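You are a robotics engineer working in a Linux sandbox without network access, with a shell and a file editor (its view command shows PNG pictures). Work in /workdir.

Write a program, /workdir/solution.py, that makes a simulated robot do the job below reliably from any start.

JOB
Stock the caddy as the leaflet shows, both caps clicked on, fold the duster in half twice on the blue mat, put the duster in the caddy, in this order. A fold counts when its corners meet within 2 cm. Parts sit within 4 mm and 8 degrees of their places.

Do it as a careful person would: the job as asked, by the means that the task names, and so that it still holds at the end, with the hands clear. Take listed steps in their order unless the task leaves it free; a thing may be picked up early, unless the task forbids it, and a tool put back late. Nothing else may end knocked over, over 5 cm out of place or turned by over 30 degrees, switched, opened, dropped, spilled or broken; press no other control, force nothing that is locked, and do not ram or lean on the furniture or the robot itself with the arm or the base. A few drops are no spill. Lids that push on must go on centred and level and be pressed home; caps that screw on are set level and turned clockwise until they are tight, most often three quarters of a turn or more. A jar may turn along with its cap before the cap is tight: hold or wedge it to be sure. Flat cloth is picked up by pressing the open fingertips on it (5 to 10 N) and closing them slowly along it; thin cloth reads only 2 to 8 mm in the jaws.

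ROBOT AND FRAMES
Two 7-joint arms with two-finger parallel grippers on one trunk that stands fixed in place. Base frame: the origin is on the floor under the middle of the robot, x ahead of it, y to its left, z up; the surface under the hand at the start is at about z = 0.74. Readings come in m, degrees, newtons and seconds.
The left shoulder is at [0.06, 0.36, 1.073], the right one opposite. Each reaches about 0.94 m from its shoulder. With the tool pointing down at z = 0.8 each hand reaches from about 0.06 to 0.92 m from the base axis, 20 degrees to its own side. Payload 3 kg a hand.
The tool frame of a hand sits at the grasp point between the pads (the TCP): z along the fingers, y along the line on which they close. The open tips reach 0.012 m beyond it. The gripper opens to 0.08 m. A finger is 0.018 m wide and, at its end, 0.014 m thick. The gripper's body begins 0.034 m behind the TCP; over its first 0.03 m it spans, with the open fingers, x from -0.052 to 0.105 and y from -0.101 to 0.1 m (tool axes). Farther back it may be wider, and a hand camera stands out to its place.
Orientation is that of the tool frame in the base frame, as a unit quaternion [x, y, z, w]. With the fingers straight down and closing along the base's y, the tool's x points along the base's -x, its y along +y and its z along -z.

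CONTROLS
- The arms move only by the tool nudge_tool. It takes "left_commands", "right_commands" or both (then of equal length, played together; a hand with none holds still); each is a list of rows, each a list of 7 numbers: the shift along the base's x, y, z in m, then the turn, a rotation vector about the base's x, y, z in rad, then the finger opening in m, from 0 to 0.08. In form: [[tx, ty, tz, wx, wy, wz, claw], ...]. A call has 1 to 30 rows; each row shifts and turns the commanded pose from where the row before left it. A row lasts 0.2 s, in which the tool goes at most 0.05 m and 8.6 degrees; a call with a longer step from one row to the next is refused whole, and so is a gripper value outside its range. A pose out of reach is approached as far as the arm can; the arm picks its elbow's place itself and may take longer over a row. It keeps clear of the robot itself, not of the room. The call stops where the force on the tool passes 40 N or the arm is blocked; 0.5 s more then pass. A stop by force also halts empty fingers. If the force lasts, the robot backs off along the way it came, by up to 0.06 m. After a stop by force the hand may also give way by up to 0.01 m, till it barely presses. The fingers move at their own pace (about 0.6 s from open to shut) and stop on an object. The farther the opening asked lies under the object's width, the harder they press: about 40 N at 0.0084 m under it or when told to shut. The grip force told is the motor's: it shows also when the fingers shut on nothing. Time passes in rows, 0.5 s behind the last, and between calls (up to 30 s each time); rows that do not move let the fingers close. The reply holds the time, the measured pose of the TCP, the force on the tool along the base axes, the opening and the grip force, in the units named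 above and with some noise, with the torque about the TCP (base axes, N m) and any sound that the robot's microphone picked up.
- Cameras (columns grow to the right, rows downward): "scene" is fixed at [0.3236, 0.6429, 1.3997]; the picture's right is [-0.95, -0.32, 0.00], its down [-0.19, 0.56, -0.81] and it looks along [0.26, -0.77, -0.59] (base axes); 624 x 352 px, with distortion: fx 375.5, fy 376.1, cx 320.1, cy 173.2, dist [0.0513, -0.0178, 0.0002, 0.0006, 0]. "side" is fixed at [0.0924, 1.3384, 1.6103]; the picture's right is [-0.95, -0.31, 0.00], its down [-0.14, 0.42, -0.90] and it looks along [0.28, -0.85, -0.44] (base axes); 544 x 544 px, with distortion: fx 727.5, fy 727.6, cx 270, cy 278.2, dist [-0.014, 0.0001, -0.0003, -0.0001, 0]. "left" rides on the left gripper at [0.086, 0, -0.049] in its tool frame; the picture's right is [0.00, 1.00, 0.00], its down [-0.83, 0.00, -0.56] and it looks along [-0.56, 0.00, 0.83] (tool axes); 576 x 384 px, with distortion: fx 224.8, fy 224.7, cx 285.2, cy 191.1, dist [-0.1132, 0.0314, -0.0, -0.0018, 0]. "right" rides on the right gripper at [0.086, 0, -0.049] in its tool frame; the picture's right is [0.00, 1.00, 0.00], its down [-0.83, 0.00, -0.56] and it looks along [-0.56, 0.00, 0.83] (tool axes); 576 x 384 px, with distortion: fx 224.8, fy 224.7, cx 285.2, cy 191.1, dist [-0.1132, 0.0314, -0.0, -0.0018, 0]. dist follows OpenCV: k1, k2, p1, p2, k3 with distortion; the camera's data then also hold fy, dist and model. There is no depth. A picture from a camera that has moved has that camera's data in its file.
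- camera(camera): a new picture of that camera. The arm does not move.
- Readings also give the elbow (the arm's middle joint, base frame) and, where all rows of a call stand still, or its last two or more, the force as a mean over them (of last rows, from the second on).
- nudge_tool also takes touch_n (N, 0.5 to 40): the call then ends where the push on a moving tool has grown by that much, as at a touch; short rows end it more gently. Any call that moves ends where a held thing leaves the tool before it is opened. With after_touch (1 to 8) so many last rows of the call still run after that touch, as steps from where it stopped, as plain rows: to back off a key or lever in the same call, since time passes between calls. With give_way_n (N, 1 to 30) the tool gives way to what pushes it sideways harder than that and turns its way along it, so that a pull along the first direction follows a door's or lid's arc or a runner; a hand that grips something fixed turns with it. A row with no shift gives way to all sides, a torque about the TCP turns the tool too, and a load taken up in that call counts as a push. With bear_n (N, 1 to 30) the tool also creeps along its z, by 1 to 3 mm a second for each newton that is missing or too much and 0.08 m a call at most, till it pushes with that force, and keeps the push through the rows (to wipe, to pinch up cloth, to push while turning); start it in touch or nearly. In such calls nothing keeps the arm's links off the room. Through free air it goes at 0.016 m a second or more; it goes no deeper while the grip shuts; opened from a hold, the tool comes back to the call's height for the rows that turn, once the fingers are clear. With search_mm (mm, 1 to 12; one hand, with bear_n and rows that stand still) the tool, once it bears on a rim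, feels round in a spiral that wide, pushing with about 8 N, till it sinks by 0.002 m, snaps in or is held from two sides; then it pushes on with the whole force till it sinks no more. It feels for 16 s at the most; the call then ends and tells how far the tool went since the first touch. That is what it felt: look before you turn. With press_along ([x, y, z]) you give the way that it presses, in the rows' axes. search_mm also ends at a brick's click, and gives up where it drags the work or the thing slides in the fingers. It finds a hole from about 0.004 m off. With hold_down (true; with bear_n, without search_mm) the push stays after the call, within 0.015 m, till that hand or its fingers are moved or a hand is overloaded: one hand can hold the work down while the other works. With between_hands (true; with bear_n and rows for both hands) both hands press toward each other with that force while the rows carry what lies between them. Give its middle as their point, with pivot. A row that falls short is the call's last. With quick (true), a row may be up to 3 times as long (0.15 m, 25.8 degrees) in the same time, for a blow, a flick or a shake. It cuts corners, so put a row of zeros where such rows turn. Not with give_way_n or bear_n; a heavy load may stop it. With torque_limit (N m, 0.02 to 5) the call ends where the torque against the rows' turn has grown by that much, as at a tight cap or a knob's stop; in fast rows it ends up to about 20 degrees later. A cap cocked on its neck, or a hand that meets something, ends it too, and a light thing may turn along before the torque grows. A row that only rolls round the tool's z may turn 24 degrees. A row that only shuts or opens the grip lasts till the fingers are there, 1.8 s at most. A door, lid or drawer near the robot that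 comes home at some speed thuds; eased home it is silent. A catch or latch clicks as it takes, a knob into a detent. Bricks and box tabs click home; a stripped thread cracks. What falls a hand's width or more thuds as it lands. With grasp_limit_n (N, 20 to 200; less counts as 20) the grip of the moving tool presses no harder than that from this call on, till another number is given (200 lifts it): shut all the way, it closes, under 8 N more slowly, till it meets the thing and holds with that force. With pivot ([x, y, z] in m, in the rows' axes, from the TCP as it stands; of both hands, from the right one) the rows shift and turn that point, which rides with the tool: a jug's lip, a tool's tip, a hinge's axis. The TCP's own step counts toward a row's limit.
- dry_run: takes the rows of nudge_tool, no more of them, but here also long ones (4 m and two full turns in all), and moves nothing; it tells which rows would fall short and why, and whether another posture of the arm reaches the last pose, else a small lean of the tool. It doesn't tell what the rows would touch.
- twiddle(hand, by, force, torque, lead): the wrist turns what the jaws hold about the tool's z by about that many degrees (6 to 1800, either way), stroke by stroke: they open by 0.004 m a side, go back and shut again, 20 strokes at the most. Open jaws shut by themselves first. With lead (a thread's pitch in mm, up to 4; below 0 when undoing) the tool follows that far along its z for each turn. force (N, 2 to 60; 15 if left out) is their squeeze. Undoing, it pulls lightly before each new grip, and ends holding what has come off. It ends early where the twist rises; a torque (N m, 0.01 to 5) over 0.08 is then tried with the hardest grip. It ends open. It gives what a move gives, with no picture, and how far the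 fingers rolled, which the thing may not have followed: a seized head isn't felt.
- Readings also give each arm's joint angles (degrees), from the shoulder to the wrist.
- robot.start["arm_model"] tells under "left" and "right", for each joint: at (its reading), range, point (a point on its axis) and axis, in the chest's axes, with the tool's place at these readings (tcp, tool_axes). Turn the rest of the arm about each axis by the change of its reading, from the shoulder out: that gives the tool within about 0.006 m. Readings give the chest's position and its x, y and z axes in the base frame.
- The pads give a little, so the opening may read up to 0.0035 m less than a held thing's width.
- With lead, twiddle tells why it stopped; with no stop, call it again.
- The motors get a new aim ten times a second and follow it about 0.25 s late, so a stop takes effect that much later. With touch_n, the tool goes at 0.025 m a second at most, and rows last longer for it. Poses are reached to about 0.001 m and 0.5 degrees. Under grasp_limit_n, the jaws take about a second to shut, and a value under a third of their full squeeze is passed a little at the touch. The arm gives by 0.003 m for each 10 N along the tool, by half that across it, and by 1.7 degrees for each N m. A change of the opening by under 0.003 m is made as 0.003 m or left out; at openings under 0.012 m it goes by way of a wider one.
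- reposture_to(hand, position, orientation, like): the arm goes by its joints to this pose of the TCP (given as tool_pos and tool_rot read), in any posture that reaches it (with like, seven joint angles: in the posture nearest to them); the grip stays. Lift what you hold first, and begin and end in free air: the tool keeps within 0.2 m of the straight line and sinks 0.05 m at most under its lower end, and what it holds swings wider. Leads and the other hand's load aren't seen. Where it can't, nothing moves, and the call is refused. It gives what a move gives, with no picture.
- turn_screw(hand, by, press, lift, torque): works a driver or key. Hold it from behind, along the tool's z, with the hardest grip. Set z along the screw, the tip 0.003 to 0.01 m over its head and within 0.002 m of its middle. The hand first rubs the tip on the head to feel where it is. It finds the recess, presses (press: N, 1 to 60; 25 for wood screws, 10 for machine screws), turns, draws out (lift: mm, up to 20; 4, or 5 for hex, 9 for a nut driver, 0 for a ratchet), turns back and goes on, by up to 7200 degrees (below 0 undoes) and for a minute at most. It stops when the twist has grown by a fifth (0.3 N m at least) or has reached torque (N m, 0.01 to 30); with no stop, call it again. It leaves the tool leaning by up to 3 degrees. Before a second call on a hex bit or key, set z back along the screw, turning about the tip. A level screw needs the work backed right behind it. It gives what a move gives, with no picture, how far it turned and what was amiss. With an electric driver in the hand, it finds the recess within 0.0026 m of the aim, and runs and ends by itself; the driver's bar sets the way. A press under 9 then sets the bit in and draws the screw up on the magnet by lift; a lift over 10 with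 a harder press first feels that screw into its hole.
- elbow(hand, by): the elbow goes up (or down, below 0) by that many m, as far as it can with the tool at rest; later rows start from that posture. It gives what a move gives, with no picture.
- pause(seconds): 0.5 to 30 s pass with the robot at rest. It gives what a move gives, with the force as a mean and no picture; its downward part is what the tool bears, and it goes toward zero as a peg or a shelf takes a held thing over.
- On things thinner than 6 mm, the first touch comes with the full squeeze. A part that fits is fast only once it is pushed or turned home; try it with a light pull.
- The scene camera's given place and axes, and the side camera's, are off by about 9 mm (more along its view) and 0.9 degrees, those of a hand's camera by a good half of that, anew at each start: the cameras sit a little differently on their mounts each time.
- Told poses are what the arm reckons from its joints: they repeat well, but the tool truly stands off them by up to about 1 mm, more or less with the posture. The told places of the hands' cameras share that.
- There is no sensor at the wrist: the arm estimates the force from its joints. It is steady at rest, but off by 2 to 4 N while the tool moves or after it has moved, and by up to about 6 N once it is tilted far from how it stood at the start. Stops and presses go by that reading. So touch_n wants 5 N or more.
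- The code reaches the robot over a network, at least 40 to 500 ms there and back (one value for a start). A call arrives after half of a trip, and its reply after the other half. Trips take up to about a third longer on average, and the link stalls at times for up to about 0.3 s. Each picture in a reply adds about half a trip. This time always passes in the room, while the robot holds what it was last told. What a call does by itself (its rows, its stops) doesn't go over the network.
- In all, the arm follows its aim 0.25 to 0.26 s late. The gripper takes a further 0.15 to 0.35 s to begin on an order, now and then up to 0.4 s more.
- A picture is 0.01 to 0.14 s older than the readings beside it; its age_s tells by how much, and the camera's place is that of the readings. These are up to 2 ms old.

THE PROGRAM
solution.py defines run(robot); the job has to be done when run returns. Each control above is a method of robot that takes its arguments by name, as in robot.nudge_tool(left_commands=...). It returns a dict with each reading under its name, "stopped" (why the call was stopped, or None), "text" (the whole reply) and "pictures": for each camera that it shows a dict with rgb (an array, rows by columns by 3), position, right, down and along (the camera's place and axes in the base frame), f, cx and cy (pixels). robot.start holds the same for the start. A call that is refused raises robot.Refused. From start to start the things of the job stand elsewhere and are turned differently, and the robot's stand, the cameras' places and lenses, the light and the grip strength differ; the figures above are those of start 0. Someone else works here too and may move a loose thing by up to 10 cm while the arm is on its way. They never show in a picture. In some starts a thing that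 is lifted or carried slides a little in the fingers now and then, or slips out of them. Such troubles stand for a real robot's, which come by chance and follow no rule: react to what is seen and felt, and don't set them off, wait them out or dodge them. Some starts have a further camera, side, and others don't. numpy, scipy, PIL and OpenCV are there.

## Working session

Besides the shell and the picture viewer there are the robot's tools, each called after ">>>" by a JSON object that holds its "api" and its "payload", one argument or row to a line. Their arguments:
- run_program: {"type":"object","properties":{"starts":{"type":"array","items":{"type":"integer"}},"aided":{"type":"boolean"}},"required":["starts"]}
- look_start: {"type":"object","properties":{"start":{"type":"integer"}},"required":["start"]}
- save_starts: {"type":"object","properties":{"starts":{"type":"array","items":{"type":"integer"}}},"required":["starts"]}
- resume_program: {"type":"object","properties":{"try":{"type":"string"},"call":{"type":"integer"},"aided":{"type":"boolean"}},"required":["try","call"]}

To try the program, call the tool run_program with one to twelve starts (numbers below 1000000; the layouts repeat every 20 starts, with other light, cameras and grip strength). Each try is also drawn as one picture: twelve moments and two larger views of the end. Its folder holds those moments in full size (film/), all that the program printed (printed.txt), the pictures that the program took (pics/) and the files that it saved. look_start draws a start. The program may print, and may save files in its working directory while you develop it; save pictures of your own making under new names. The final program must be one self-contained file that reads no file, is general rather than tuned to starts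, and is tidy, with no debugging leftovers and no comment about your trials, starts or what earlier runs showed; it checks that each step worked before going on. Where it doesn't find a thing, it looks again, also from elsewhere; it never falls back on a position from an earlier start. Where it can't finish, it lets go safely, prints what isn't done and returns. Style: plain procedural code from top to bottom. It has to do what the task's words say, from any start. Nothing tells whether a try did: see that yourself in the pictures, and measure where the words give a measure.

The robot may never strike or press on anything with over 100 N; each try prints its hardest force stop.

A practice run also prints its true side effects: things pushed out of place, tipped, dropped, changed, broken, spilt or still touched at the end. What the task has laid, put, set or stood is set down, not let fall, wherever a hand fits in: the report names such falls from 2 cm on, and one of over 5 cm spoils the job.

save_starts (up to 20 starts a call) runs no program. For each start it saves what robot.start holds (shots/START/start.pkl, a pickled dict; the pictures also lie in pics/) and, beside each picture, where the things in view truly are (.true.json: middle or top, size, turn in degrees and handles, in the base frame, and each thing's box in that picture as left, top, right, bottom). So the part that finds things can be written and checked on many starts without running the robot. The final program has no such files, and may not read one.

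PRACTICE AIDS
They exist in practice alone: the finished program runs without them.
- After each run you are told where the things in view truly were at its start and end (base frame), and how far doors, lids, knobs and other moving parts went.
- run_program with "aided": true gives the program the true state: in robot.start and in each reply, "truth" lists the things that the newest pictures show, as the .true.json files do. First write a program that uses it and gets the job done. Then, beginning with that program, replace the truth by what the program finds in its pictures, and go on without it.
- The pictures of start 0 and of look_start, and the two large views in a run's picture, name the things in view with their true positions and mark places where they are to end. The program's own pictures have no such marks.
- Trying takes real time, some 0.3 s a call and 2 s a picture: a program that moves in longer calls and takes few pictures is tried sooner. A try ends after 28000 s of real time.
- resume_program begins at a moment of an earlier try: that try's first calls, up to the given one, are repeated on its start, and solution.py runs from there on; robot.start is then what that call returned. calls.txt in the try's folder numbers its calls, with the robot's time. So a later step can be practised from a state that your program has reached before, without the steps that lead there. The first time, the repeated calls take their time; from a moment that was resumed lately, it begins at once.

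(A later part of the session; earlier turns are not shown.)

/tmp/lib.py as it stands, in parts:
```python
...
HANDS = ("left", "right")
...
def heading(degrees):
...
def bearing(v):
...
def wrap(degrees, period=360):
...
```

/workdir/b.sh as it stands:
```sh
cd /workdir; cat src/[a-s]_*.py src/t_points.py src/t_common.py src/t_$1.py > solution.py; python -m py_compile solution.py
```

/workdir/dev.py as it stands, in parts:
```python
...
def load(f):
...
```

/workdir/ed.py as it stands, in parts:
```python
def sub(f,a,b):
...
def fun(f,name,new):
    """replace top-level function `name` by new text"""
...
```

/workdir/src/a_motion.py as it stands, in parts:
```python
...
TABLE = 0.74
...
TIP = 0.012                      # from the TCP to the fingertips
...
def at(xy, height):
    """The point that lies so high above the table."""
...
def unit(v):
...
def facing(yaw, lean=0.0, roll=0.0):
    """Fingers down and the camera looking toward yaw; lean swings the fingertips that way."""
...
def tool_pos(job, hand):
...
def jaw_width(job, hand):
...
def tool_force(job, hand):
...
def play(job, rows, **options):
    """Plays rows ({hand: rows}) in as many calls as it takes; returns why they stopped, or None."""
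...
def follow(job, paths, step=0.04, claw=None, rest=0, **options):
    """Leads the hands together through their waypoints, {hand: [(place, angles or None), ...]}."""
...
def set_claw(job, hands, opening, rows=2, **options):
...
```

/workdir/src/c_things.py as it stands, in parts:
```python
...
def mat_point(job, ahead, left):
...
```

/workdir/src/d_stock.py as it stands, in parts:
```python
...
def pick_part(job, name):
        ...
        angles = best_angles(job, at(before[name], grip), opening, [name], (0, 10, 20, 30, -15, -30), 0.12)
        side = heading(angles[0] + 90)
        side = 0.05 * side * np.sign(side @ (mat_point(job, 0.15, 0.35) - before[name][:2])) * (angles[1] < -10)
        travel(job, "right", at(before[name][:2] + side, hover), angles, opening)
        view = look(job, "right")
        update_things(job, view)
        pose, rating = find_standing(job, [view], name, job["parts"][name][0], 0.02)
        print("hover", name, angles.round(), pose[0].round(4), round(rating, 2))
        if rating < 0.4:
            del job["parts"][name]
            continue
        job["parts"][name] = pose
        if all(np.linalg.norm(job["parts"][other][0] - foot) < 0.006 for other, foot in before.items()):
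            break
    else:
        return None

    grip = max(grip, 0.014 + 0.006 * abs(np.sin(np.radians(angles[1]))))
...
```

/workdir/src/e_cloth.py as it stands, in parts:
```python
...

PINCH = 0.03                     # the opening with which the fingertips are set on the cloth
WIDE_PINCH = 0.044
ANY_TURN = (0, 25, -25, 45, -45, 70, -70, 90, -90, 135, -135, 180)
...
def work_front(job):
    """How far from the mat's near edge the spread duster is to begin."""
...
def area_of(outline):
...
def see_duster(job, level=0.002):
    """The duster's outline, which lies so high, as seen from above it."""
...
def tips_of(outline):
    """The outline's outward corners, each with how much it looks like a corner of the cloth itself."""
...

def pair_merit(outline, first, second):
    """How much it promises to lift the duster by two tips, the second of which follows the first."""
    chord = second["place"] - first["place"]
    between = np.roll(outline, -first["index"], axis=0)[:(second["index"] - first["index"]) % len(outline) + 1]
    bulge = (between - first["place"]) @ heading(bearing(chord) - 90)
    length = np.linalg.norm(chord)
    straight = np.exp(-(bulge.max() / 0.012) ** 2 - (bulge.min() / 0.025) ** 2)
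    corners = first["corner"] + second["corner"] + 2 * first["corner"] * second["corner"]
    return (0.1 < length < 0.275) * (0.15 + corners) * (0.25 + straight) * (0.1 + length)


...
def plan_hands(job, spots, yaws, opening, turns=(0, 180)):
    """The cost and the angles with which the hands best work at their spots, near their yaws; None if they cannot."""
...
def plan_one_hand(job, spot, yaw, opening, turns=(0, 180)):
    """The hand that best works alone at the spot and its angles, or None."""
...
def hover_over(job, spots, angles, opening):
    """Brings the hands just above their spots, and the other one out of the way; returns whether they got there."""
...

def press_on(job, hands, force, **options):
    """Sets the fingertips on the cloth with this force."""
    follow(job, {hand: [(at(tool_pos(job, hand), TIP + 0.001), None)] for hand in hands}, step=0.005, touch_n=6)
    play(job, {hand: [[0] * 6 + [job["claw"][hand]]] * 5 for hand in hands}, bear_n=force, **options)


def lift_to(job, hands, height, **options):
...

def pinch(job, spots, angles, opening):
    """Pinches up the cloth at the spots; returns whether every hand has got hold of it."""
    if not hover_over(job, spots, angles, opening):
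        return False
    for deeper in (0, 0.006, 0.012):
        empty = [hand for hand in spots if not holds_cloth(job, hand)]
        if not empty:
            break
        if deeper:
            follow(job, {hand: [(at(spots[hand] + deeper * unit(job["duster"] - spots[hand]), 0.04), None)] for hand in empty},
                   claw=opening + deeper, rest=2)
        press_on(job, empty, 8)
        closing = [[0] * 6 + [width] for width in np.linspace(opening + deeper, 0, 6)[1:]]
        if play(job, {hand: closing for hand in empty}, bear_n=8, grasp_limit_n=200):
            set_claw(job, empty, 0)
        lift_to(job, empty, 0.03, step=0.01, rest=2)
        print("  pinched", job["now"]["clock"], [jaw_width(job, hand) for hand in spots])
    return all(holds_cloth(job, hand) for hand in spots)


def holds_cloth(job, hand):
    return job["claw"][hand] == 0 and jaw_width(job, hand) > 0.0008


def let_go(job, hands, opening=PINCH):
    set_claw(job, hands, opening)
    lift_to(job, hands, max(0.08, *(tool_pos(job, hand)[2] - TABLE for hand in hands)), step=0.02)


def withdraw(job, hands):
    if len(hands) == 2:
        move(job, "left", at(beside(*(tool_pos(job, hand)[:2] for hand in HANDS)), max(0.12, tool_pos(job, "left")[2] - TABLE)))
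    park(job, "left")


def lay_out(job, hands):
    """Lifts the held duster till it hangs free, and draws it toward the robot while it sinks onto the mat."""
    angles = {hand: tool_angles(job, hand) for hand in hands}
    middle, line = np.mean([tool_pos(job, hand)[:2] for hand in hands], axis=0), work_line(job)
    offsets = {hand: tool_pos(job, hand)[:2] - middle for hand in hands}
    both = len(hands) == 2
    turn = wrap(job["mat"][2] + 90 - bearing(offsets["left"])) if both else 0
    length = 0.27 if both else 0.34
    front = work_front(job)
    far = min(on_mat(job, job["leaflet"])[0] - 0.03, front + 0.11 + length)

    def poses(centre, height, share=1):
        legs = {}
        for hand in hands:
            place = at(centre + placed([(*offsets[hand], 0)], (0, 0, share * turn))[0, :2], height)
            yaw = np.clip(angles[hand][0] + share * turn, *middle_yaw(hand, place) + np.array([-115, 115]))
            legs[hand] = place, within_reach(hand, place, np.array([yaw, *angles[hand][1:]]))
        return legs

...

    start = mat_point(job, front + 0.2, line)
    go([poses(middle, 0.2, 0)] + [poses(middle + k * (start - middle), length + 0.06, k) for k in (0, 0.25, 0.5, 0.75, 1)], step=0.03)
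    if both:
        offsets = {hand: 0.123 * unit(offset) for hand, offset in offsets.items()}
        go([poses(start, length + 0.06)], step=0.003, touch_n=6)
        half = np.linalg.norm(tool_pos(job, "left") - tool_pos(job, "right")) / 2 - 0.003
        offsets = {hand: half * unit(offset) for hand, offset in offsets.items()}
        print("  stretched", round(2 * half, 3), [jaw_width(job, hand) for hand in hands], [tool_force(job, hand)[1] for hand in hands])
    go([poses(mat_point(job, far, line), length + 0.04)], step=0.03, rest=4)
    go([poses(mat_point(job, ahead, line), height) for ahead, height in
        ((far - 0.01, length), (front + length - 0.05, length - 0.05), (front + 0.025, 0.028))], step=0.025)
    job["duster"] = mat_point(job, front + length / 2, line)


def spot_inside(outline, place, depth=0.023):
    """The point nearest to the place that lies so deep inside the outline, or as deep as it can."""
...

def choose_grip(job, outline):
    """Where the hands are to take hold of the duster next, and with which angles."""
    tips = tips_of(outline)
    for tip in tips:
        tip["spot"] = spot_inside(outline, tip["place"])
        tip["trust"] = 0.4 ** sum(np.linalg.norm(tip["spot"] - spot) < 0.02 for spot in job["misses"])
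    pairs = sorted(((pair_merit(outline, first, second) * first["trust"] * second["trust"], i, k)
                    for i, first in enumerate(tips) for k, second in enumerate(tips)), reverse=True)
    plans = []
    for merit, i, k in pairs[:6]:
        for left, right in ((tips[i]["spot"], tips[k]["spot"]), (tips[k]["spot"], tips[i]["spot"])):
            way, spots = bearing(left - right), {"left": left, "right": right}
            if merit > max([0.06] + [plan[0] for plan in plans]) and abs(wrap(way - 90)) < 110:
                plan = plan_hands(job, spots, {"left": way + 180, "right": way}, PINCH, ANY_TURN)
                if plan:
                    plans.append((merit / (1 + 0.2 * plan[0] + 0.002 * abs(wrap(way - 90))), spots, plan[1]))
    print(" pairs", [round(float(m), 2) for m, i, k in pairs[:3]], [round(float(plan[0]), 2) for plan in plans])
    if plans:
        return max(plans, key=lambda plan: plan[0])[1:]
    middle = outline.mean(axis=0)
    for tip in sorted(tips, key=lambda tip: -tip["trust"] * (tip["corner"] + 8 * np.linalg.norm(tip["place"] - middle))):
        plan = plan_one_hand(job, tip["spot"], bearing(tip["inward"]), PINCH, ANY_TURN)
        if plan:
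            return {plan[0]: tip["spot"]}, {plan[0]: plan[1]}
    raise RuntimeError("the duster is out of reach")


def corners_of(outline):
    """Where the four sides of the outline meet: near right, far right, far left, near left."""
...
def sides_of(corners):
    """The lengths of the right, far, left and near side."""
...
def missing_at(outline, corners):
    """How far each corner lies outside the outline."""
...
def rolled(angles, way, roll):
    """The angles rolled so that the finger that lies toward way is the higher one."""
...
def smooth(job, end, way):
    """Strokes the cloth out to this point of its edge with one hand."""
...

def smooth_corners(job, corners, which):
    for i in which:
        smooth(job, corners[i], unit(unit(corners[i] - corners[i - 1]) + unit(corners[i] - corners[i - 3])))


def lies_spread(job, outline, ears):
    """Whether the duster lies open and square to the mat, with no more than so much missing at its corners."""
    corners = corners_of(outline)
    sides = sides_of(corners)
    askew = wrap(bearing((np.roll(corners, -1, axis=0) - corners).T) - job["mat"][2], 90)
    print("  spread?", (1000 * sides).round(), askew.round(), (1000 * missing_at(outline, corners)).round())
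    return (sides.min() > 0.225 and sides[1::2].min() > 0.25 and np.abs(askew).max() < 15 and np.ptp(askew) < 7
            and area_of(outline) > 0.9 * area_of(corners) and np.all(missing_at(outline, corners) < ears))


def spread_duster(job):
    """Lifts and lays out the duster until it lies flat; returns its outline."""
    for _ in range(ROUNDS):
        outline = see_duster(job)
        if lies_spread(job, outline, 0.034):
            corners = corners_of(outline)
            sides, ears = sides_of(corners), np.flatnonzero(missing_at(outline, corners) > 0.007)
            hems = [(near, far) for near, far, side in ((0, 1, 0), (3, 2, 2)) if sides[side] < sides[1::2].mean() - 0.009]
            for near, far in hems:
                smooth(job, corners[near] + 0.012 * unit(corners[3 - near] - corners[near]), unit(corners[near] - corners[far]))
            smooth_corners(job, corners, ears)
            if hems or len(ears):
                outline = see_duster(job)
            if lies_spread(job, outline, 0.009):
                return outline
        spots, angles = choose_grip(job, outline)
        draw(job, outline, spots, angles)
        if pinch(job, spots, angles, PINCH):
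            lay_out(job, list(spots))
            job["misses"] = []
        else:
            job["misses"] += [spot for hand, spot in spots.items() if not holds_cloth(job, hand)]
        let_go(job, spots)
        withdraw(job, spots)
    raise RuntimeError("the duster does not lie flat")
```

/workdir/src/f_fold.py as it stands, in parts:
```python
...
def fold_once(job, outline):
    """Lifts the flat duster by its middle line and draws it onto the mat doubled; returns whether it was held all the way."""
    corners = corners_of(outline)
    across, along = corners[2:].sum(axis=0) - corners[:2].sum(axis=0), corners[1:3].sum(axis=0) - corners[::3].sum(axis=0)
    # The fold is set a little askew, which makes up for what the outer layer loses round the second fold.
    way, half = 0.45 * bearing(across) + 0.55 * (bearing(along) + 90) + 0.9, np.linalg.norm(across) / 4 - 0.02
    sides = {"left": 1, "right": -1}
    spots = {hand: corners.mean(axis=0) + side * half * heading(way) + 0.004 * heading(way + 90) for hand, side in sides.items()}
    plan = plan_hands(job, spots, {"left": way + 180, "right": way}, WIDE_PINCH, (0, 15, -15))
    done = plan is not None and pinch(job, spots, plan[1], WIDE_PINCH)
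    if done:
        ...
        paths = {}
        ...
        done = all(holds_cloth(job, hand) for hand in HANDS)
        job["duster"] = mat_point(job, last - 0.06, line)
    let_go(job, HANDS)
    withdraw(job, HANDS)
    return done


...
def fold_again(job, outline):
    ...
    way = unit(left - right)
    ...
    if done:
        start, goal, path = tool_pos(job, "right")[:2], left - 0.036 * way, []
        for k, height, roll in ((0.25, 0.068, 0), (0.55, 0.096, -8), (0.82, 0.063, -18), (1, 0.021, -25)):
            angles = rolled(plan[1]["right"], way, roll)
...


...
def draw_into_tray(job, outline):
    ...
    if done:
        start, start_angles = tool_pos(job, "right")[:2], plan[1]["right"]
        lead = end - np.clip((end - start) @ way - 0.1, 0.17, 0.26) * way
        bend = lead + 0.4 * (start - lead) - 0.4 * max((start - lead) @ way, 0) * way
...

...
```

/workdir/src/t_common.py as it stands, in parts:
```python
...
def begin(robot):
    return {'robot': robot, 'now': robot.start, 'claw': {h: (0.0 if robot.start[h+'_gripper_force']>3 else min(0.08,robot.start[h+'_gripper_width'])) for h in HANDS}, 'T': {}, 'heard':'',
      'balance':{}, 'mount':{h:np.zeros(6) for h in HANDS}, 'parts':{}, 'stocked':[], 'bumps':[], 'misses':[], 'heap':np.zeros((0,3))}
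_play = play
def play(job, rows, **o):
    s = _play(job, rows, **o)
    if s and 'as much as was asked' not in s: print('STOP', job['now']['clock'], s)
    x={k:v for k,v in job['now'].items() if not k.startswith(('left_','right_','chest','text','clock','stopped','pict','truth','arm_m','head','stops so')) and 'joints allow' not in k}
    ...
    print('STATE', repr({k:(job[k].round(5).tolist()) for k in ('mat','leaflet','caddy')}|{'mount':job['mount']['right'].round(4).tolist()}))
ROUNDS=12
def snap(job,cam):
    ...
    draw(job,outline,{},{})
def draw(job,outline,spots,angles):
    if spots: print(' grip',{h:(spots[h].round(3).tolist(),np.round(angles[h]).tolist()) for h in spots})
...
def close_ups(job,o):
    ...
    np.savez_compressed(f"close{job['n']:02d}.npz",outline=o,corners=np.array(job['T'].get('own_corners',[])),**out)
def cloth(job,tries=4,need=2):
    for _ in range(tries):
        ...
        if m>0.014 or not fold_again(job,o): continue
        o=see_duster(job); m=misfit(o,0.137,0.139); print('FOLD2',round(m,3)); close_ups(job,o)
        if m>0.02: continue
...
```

```bash
cd /workdir && cp -r src src_bak3 && python - <<'E'
from ed import *
sub('d','''        if rating < 0.4:
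            del job''','''        if rating < (0.22 if np.linalg.norm(pose[0] - before[name]) < 0.003 else 0.4):
            del job''')
fun('e','press_on','''
def press_on(job, hands, force):
    """Sets the fingertips on the cloth with about this force."""
    lift_to(job, hands, TIP + 0.001, step=0.005, touch_n=6)
    for _ in range(10):
        missing = {hand: force - tool_force(job, hand)[2] for hand in hands}
        if np.abs(list(missing.values())).max() < 1.8:
            break
        rows = {}
        for hand in hands:
            gap = np.clip(tool_pos(job, hand)[2] - TABLE - TIP - 0.002, 0, 0.003) * (missing[hand] > force - 2.5)
            rows[hand] = [[0, 0, -down, 0, 0, 0, job["claw"][hand]] for down in (gap + 0.0003 * missing[hand], 0)]
        play(job, rows)
''')
fun('e','pinch','''
def pinch(job, spots, angles, opening):
    """Pinches up the top layer at the spots; returns whether every hand has got hold of it."""
    if not hover_over(job, spots, angles, opening):
        return False
    for deeper in (0, 0.006, 0.012):
        empty = [hand for hand in spots if not holds_cloth(job, hand)]
        if not empty:
            break
        if deeper:
            follow(job, {hand: [(at(spots[hand] + deeper * unit(job["duster"] - spots[hand]), 0.04), None)] for hand in empty},
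                   claw=opening + deeper, rest=2)
        press_on(job, empty, 8)
        closing = [[0] * 6 + [width] for width in np.linspace(opening + deeper, 0, 8)[1:]]
        shut_and_lift(job, {hand: closing for hand in empty})
    return all(holds_cloth(job, hand) for hand in spots)


def scoop(job, edges, inward, angles, depth, thick):
    """One finger of each hand holds the cloth down while the other pushes all layers of its edge up against it."""
    def pose(hand, opening):
        roll = np.degrees(thick / max(opening + 0.014, 0.032))
        return at(edges[hand] + (depth + wider - opening / 2) * inward, -opening / 2 * np.radians(roll)), rolled(angles[hand], inward, roll)

    def row(hand, before, after):
        (start, start_angles), (end, end_angles) = pose(hand, before), pose(hand, after)
        return [*(end - start), *(facing(*end_angles) * facing(*start_angles).inv()).as_rotvec(), after]

    for wider in (0, 0.003, 0.006):
        openings = np.linspace(depth + 0.012 + 2 * wider, 0.004, 11)[[0, 0, *range(11)]]
        poses = {hand: pose(hand, openings[0]) for hand in edges if not holds_cloth(job, hand)}
        if not poses:
            break
        if wider:
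            follow(job, {hand: [(at(place, 0.04), turn)] for hand, (place, turn) in poses.items()}, claw=openings[0], rest=3)
        elif not hover_over(job, {hand: poses[hand][0][:2] for hand in edges}, {hand: poses[hand][1] for hand in edges}, openings[0]):
            break
        press_on(job, poses, 8)
        shut_and_lift(job, {hand: [row(hand, *pair) for pair in zip(openings, openings[1:])] + [[0] * 7] for hand in poses})
    return all(holds_cloth(job, hand) for hand in edges)


def shut_and_lift(job, rows):
    if play(job, rows, grasp_limit_n=200):
        set_claw(job, rows, 0)
    f = [round(tool_force(job, hand)[2]) for hand in rows]  # dev
    lift_to(job, rows, 0.034, step=0.01, rest=2)
    print("  took", job["now"]["clock"], len(next(iter(rows.values()))), {hand[0]: jaw_width(job, hand) for hand in rows}, f)  # dev
''')
fun('f','scoop','')
sub('f','''        start, goal, path = tool_pos(job, "right")[:2], left - 0.036 * way, []
''','''        lift_to(job, ["right"], 0.052, step=0.015, rest=2)
        start, goal, path = tool_pos(job, "right")[:2], left - 0.036 * way, []
''')
sub('f','''        start, start_angles = tool_pos(job, "right")[:2], plan[1]["right"]
''','''        lift_to(job, ["right"], 0.052, step=0.015, rest=2)
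        start, start_angles = tool_pos(job, "right")[:2], plan[1]["right"]
''')
E
grep -n "tool_pos(job" src/a_motion.py | head; python - <<'E'
import pickle,glob
f=sorted(glob.glob('/workdir/shots/*/start.pkl'))[0]; s=pickle.load(open(f,'rb')); print([k for k in s])
E
```

```text
45:def tool_pos(job, hand):
56:    middle = middle_yaw(hand, tool_pos(job, hand))
91:    place = {hand: tool_pos(job, hand) for hand in paths}
119:    return move(job, hand, tool_pos(job, hand) + by, **options)
134:        job["now"] = job["robot"].reposture_to(hand=hand, position=tool_pos(job, hand).tolist(),
['stopped', 'text', 'clock', 'left_tool_pos', 'left_tool_rot', 'left_wrist_force', 'left_ft_torque', 'left_gripper_width', 'left_gripper_force', 'left_joint angles', 'left_elbow', 'right_tool_pos', 'right_tool_rot', 'right_wrist_force', 'right_ft_torque', 'right_gripper_width', 'right_gripper_force', 'right_joint angles', 'right_elbow', 'chest position', 'chest axes', 'pictures', 'arm_model']
```

```bash
cd /workdir && python - <<'E'
from ed import *
sub('e','''PINCH = 0.03 ''','''DUSTER_SIDE = 0.272
PINCH = 0.03 ''')
fun('e','pair_merit','''
def edge_between(outline, first, second):
    """The outline from one tip to the next, and how straight it runs."""
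    edge = np.roll(outline, -first["index"], axis=0)[:(second["index"] - first["index"]) % len(outline) + 1]
    bulge = (edge - edge[0]) @ heading(bearing(edge[-1] - edge[0]) - 90)
    return edge, np.exp(-(bulge.max() / 0.012) ** 2 - (bulge.min() / 0.025) ** 2)


def pair_merit(outline, first, second):
    """How much it promises to lift the duster by two tips, the second of which follows the first."""
    length = np.linalg.norm(second["place"] - first["place"])
    corners = first["corner"] + second["corner"] + 2 * first["corner"] * second["corner"]
    return ((0.1 < length < DUSTER_SIDE + 0.012) * (0.15 + corners) * (0.25 + edge_between(outline, first, second)[1])
            * (0.1 + length) * 0.6 ** (first["tried"] + second["tried"]))
''')
fun('e','choose_grip','''
def grips_for(outline, first, second):
    """The ways to take two tips, the better first: their spots, and for a scoop the way into the cloth."""
    edge, straight = edge_between(outline, first, second)
    grips = [([first["spot"], second["spot"]], None)]
    if straight > 0.3 and not first["tried"] + second["tried"] and area_of(outline) > 0.3 * DUSTER_SIDE ** 2:
        along = (edge - edge[0]) @ unit(edge[-1] - edge[0])
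        grips.insert(0, (edge[(along > 0.014) & (along < along[-1] - 0.014)][[0, -1]], heading(bearing(edge[-1] - edge[0]) + 90)))
    return grips


def choose_grip(job, outline):
    """Where the hands are to take hold of the duster next, their angles, and the way of the scoop or None for a pinch."""
    tips = tips_of(outline)
    for tip in tips:
        tip["spot"] = spot_inside(outline, tip["place"])
        tip["tried"] = sum(np.linalg.norm(tip["spot"] - spot) < 0.035 for spot in job["tried"])
    pairs = sorted(((pair_merit(outline, first, second), i, k) for i, first in enumerate(tips) for k, second in enumerate(tips)), reverse=True)
    best, grip = 0.04, None
    for merit, i, k in pairs[:8]:
        for rank, (ends, inward) in enumerate(grips_for(outline, tips[i], tips[k]) if merit > best else []):
            for left, right in (ends, ends[::-1]):
                way, spots = bearing(left - right), {"left": left, "right": right}
                if merit / (1 + rank) > best and abs(wrap(way - 90)) < 110:
                    plan = plan_hands(job, spots, {"left": way + 180, "right": way}, WIDE_PINCH, ANY_TURN if inward is None else (0, 180))
                    worth = merit / (1 + rank + 0.2 * plan[0] + 0.002 * abs(wrap(way - 90))) if plan else 0
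                    if worth > best:
                        best, grip = worth, (spots, plan[1], inward)
    print(" pairs", [round(float(m), 2) for m, i, k in pairs[:3]], round(best, 2), grip and grip[2] is not None)  # dev
    if grip:
        return grip
    middle = outline.mean(axis=0)
    for tip in sorted(tips, key=lambda tip: -0.6 ** tip["tried"] * (tip["corner"] + 8 * np.linalg.norm(tip["place"] - middle))):
        plan = plan_one_hand(job, tip["spot"], bearing(tip["inward"]), PINCH, ANY_TURN)
        if plan:
            return {plan[0]: tip["spot"]}, {plan[0]: plan[1]}, None
    raise RuntimeError("the duster is out of reach")


def lift_and_lay(job, outline):
    """Takes the duster by two tips or by one and lays it out anew, unless a scoop has caught more than one layer."""
    spots, angles, inward = choose_grip(job, outline)
    draw(job, outline, spots, angles, inward)  # dev
    if inward is None:
        pinch(job, spots, angles, PINCH)
    else:
        scoop(job, spots, inward, angles, 0.024, 0.0014)
    failed = [spot for hand, spot in spots.items() if not holds_cloth(job, hand) or (inward is not None and jaw_width(job, hand) > 0.0028)]
    if failed:
        job["tried"] += failed
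    else:
        lay_out(job, list(spots))
        job["tried"] = [tool_pos(job, hand)[:2] for hand in spots if inward is None]
    let_go(job, spots)
    withdraw(job, spots)
''')
sub('e','''    front = work_front(job)
    far =''','''    front = work_front(job)
    upright = not both or np.linalg.norm(offsets["left"]) > 0.07
    far =''')
sub('e','np.array([yaw, *angles[hand][1:]])','np.array([yaw, *angles[hand][1:] * (1 - share * upright)])')
sub('e','''        print("  stretched", round(2 * half, 3), [jaw_width(job, hand) for hand in hands], [tool_force(job, hand)[1] for hand in hands])''','''        print("  stretched", round(2 * half, 3), [jaw_width(job, hand) for hand in hands])  # dev''')
fun('e','smooth_corners','''
def smooth_corner(job, corners, i, missing):
    way = unit(unit(corners[i] - corners[i - 1]) + unit(corners[i] - corners[i - 3]))
    smooth(job, corners[i] - max(0, 2 * missing - 0.055) * way, way)
''')
fun('e','lies_spread','''
def lies_square(job, outline):
    """Whether the duster lies nearly open and square to the mat."""
    corners = corners_of(outline)
    askew = wrap(bearing((np.roll(corners, -1, axis=0) - corners).T) - job["mat"][2], 90)
    print("  spread?", askew.round(), (1000 * missing_at(outline, corners)).round(), round(area_of(outline) / DUSTER_SIDE ** 2, 2))  # dev
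    return (sides_of(corners).min() > 0.21 and np.abs(askew).max() < 15 and np.ptp(askew) < 10
            and area_of(outline) > 0.9 * area_of(corners) and missing_at(outline, corners).max() < 0.055)
''')
fun('e','spread_duster','''
def spread_duster(job):
    """Lifts, lays out and smooths the duster until it lies flat; returns its outline."""
    strokes = 0
    for attempt in range(ROUNDS):
        outline = see_duster(job)
        if lies_square(job, outline):
            corners, leeway = corners_of(outline), 0.0003 * attempt
            missing = missing_at(outline, corners)
            whole = sides_of(corners).min() > DUSTER_SIDE - 0.012 - leeway and area_of(outline) > (DUSTER_SIDE - 0.007 - leeway) ** 2
            if whole and missing.max() < 0.006 + 0.001 * strokes + leeway:
                return outline
            ears = np.flatnonzero(missing > (0.006 if whole else (1, 0.012, 0.012, 1)))
            if len(ears) and strokes < 1 + whole:
                strokes += 1
                for i in ears:
                    smooth_corner(job, corners, i, missing[i])
                continue
        strokes = 0
        lift_and_lay(job, outline)
    raise RuntimeError("the duster does not lie flat")
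''')
sub('f','''        job["duster"] = mat_point(job, last - 0.06, line)
''','''        job["duster"] = mat_point(job, last - 0.06, line)
        job["tried"] = [tool_pos(job, hand)[:2] for hand in 3 * HANDS]
''')
sub('t',"'misses':[]","'tried':[]")
sub('t','def draw(job,outline,spots,angles):','def draw(job,outline,spots,angles,inward=None):')
sub('t',"print('STOP', job['now']['clock'], s)","print('STOP', job['now']['clock'], s[:80], '' if 'held thing' in s else [(job['now'][h+'_tool_pos'],job['now'][h+'_elbow'],job['now'][h+'_joint angles']) for h in rows])")
sub('t','ROUNDS=12','ROUNDS=16')
sub('t','def cloth(job,tries=4,need=2):','def cloth(job,tries=3,need=1):')
sub('t',"; print('FOLD2',round(m,3)); close_ups(job,o)","; print('FOLD2',round(m,3))")
E
sh b.sh all
```

```text
(no output)
```

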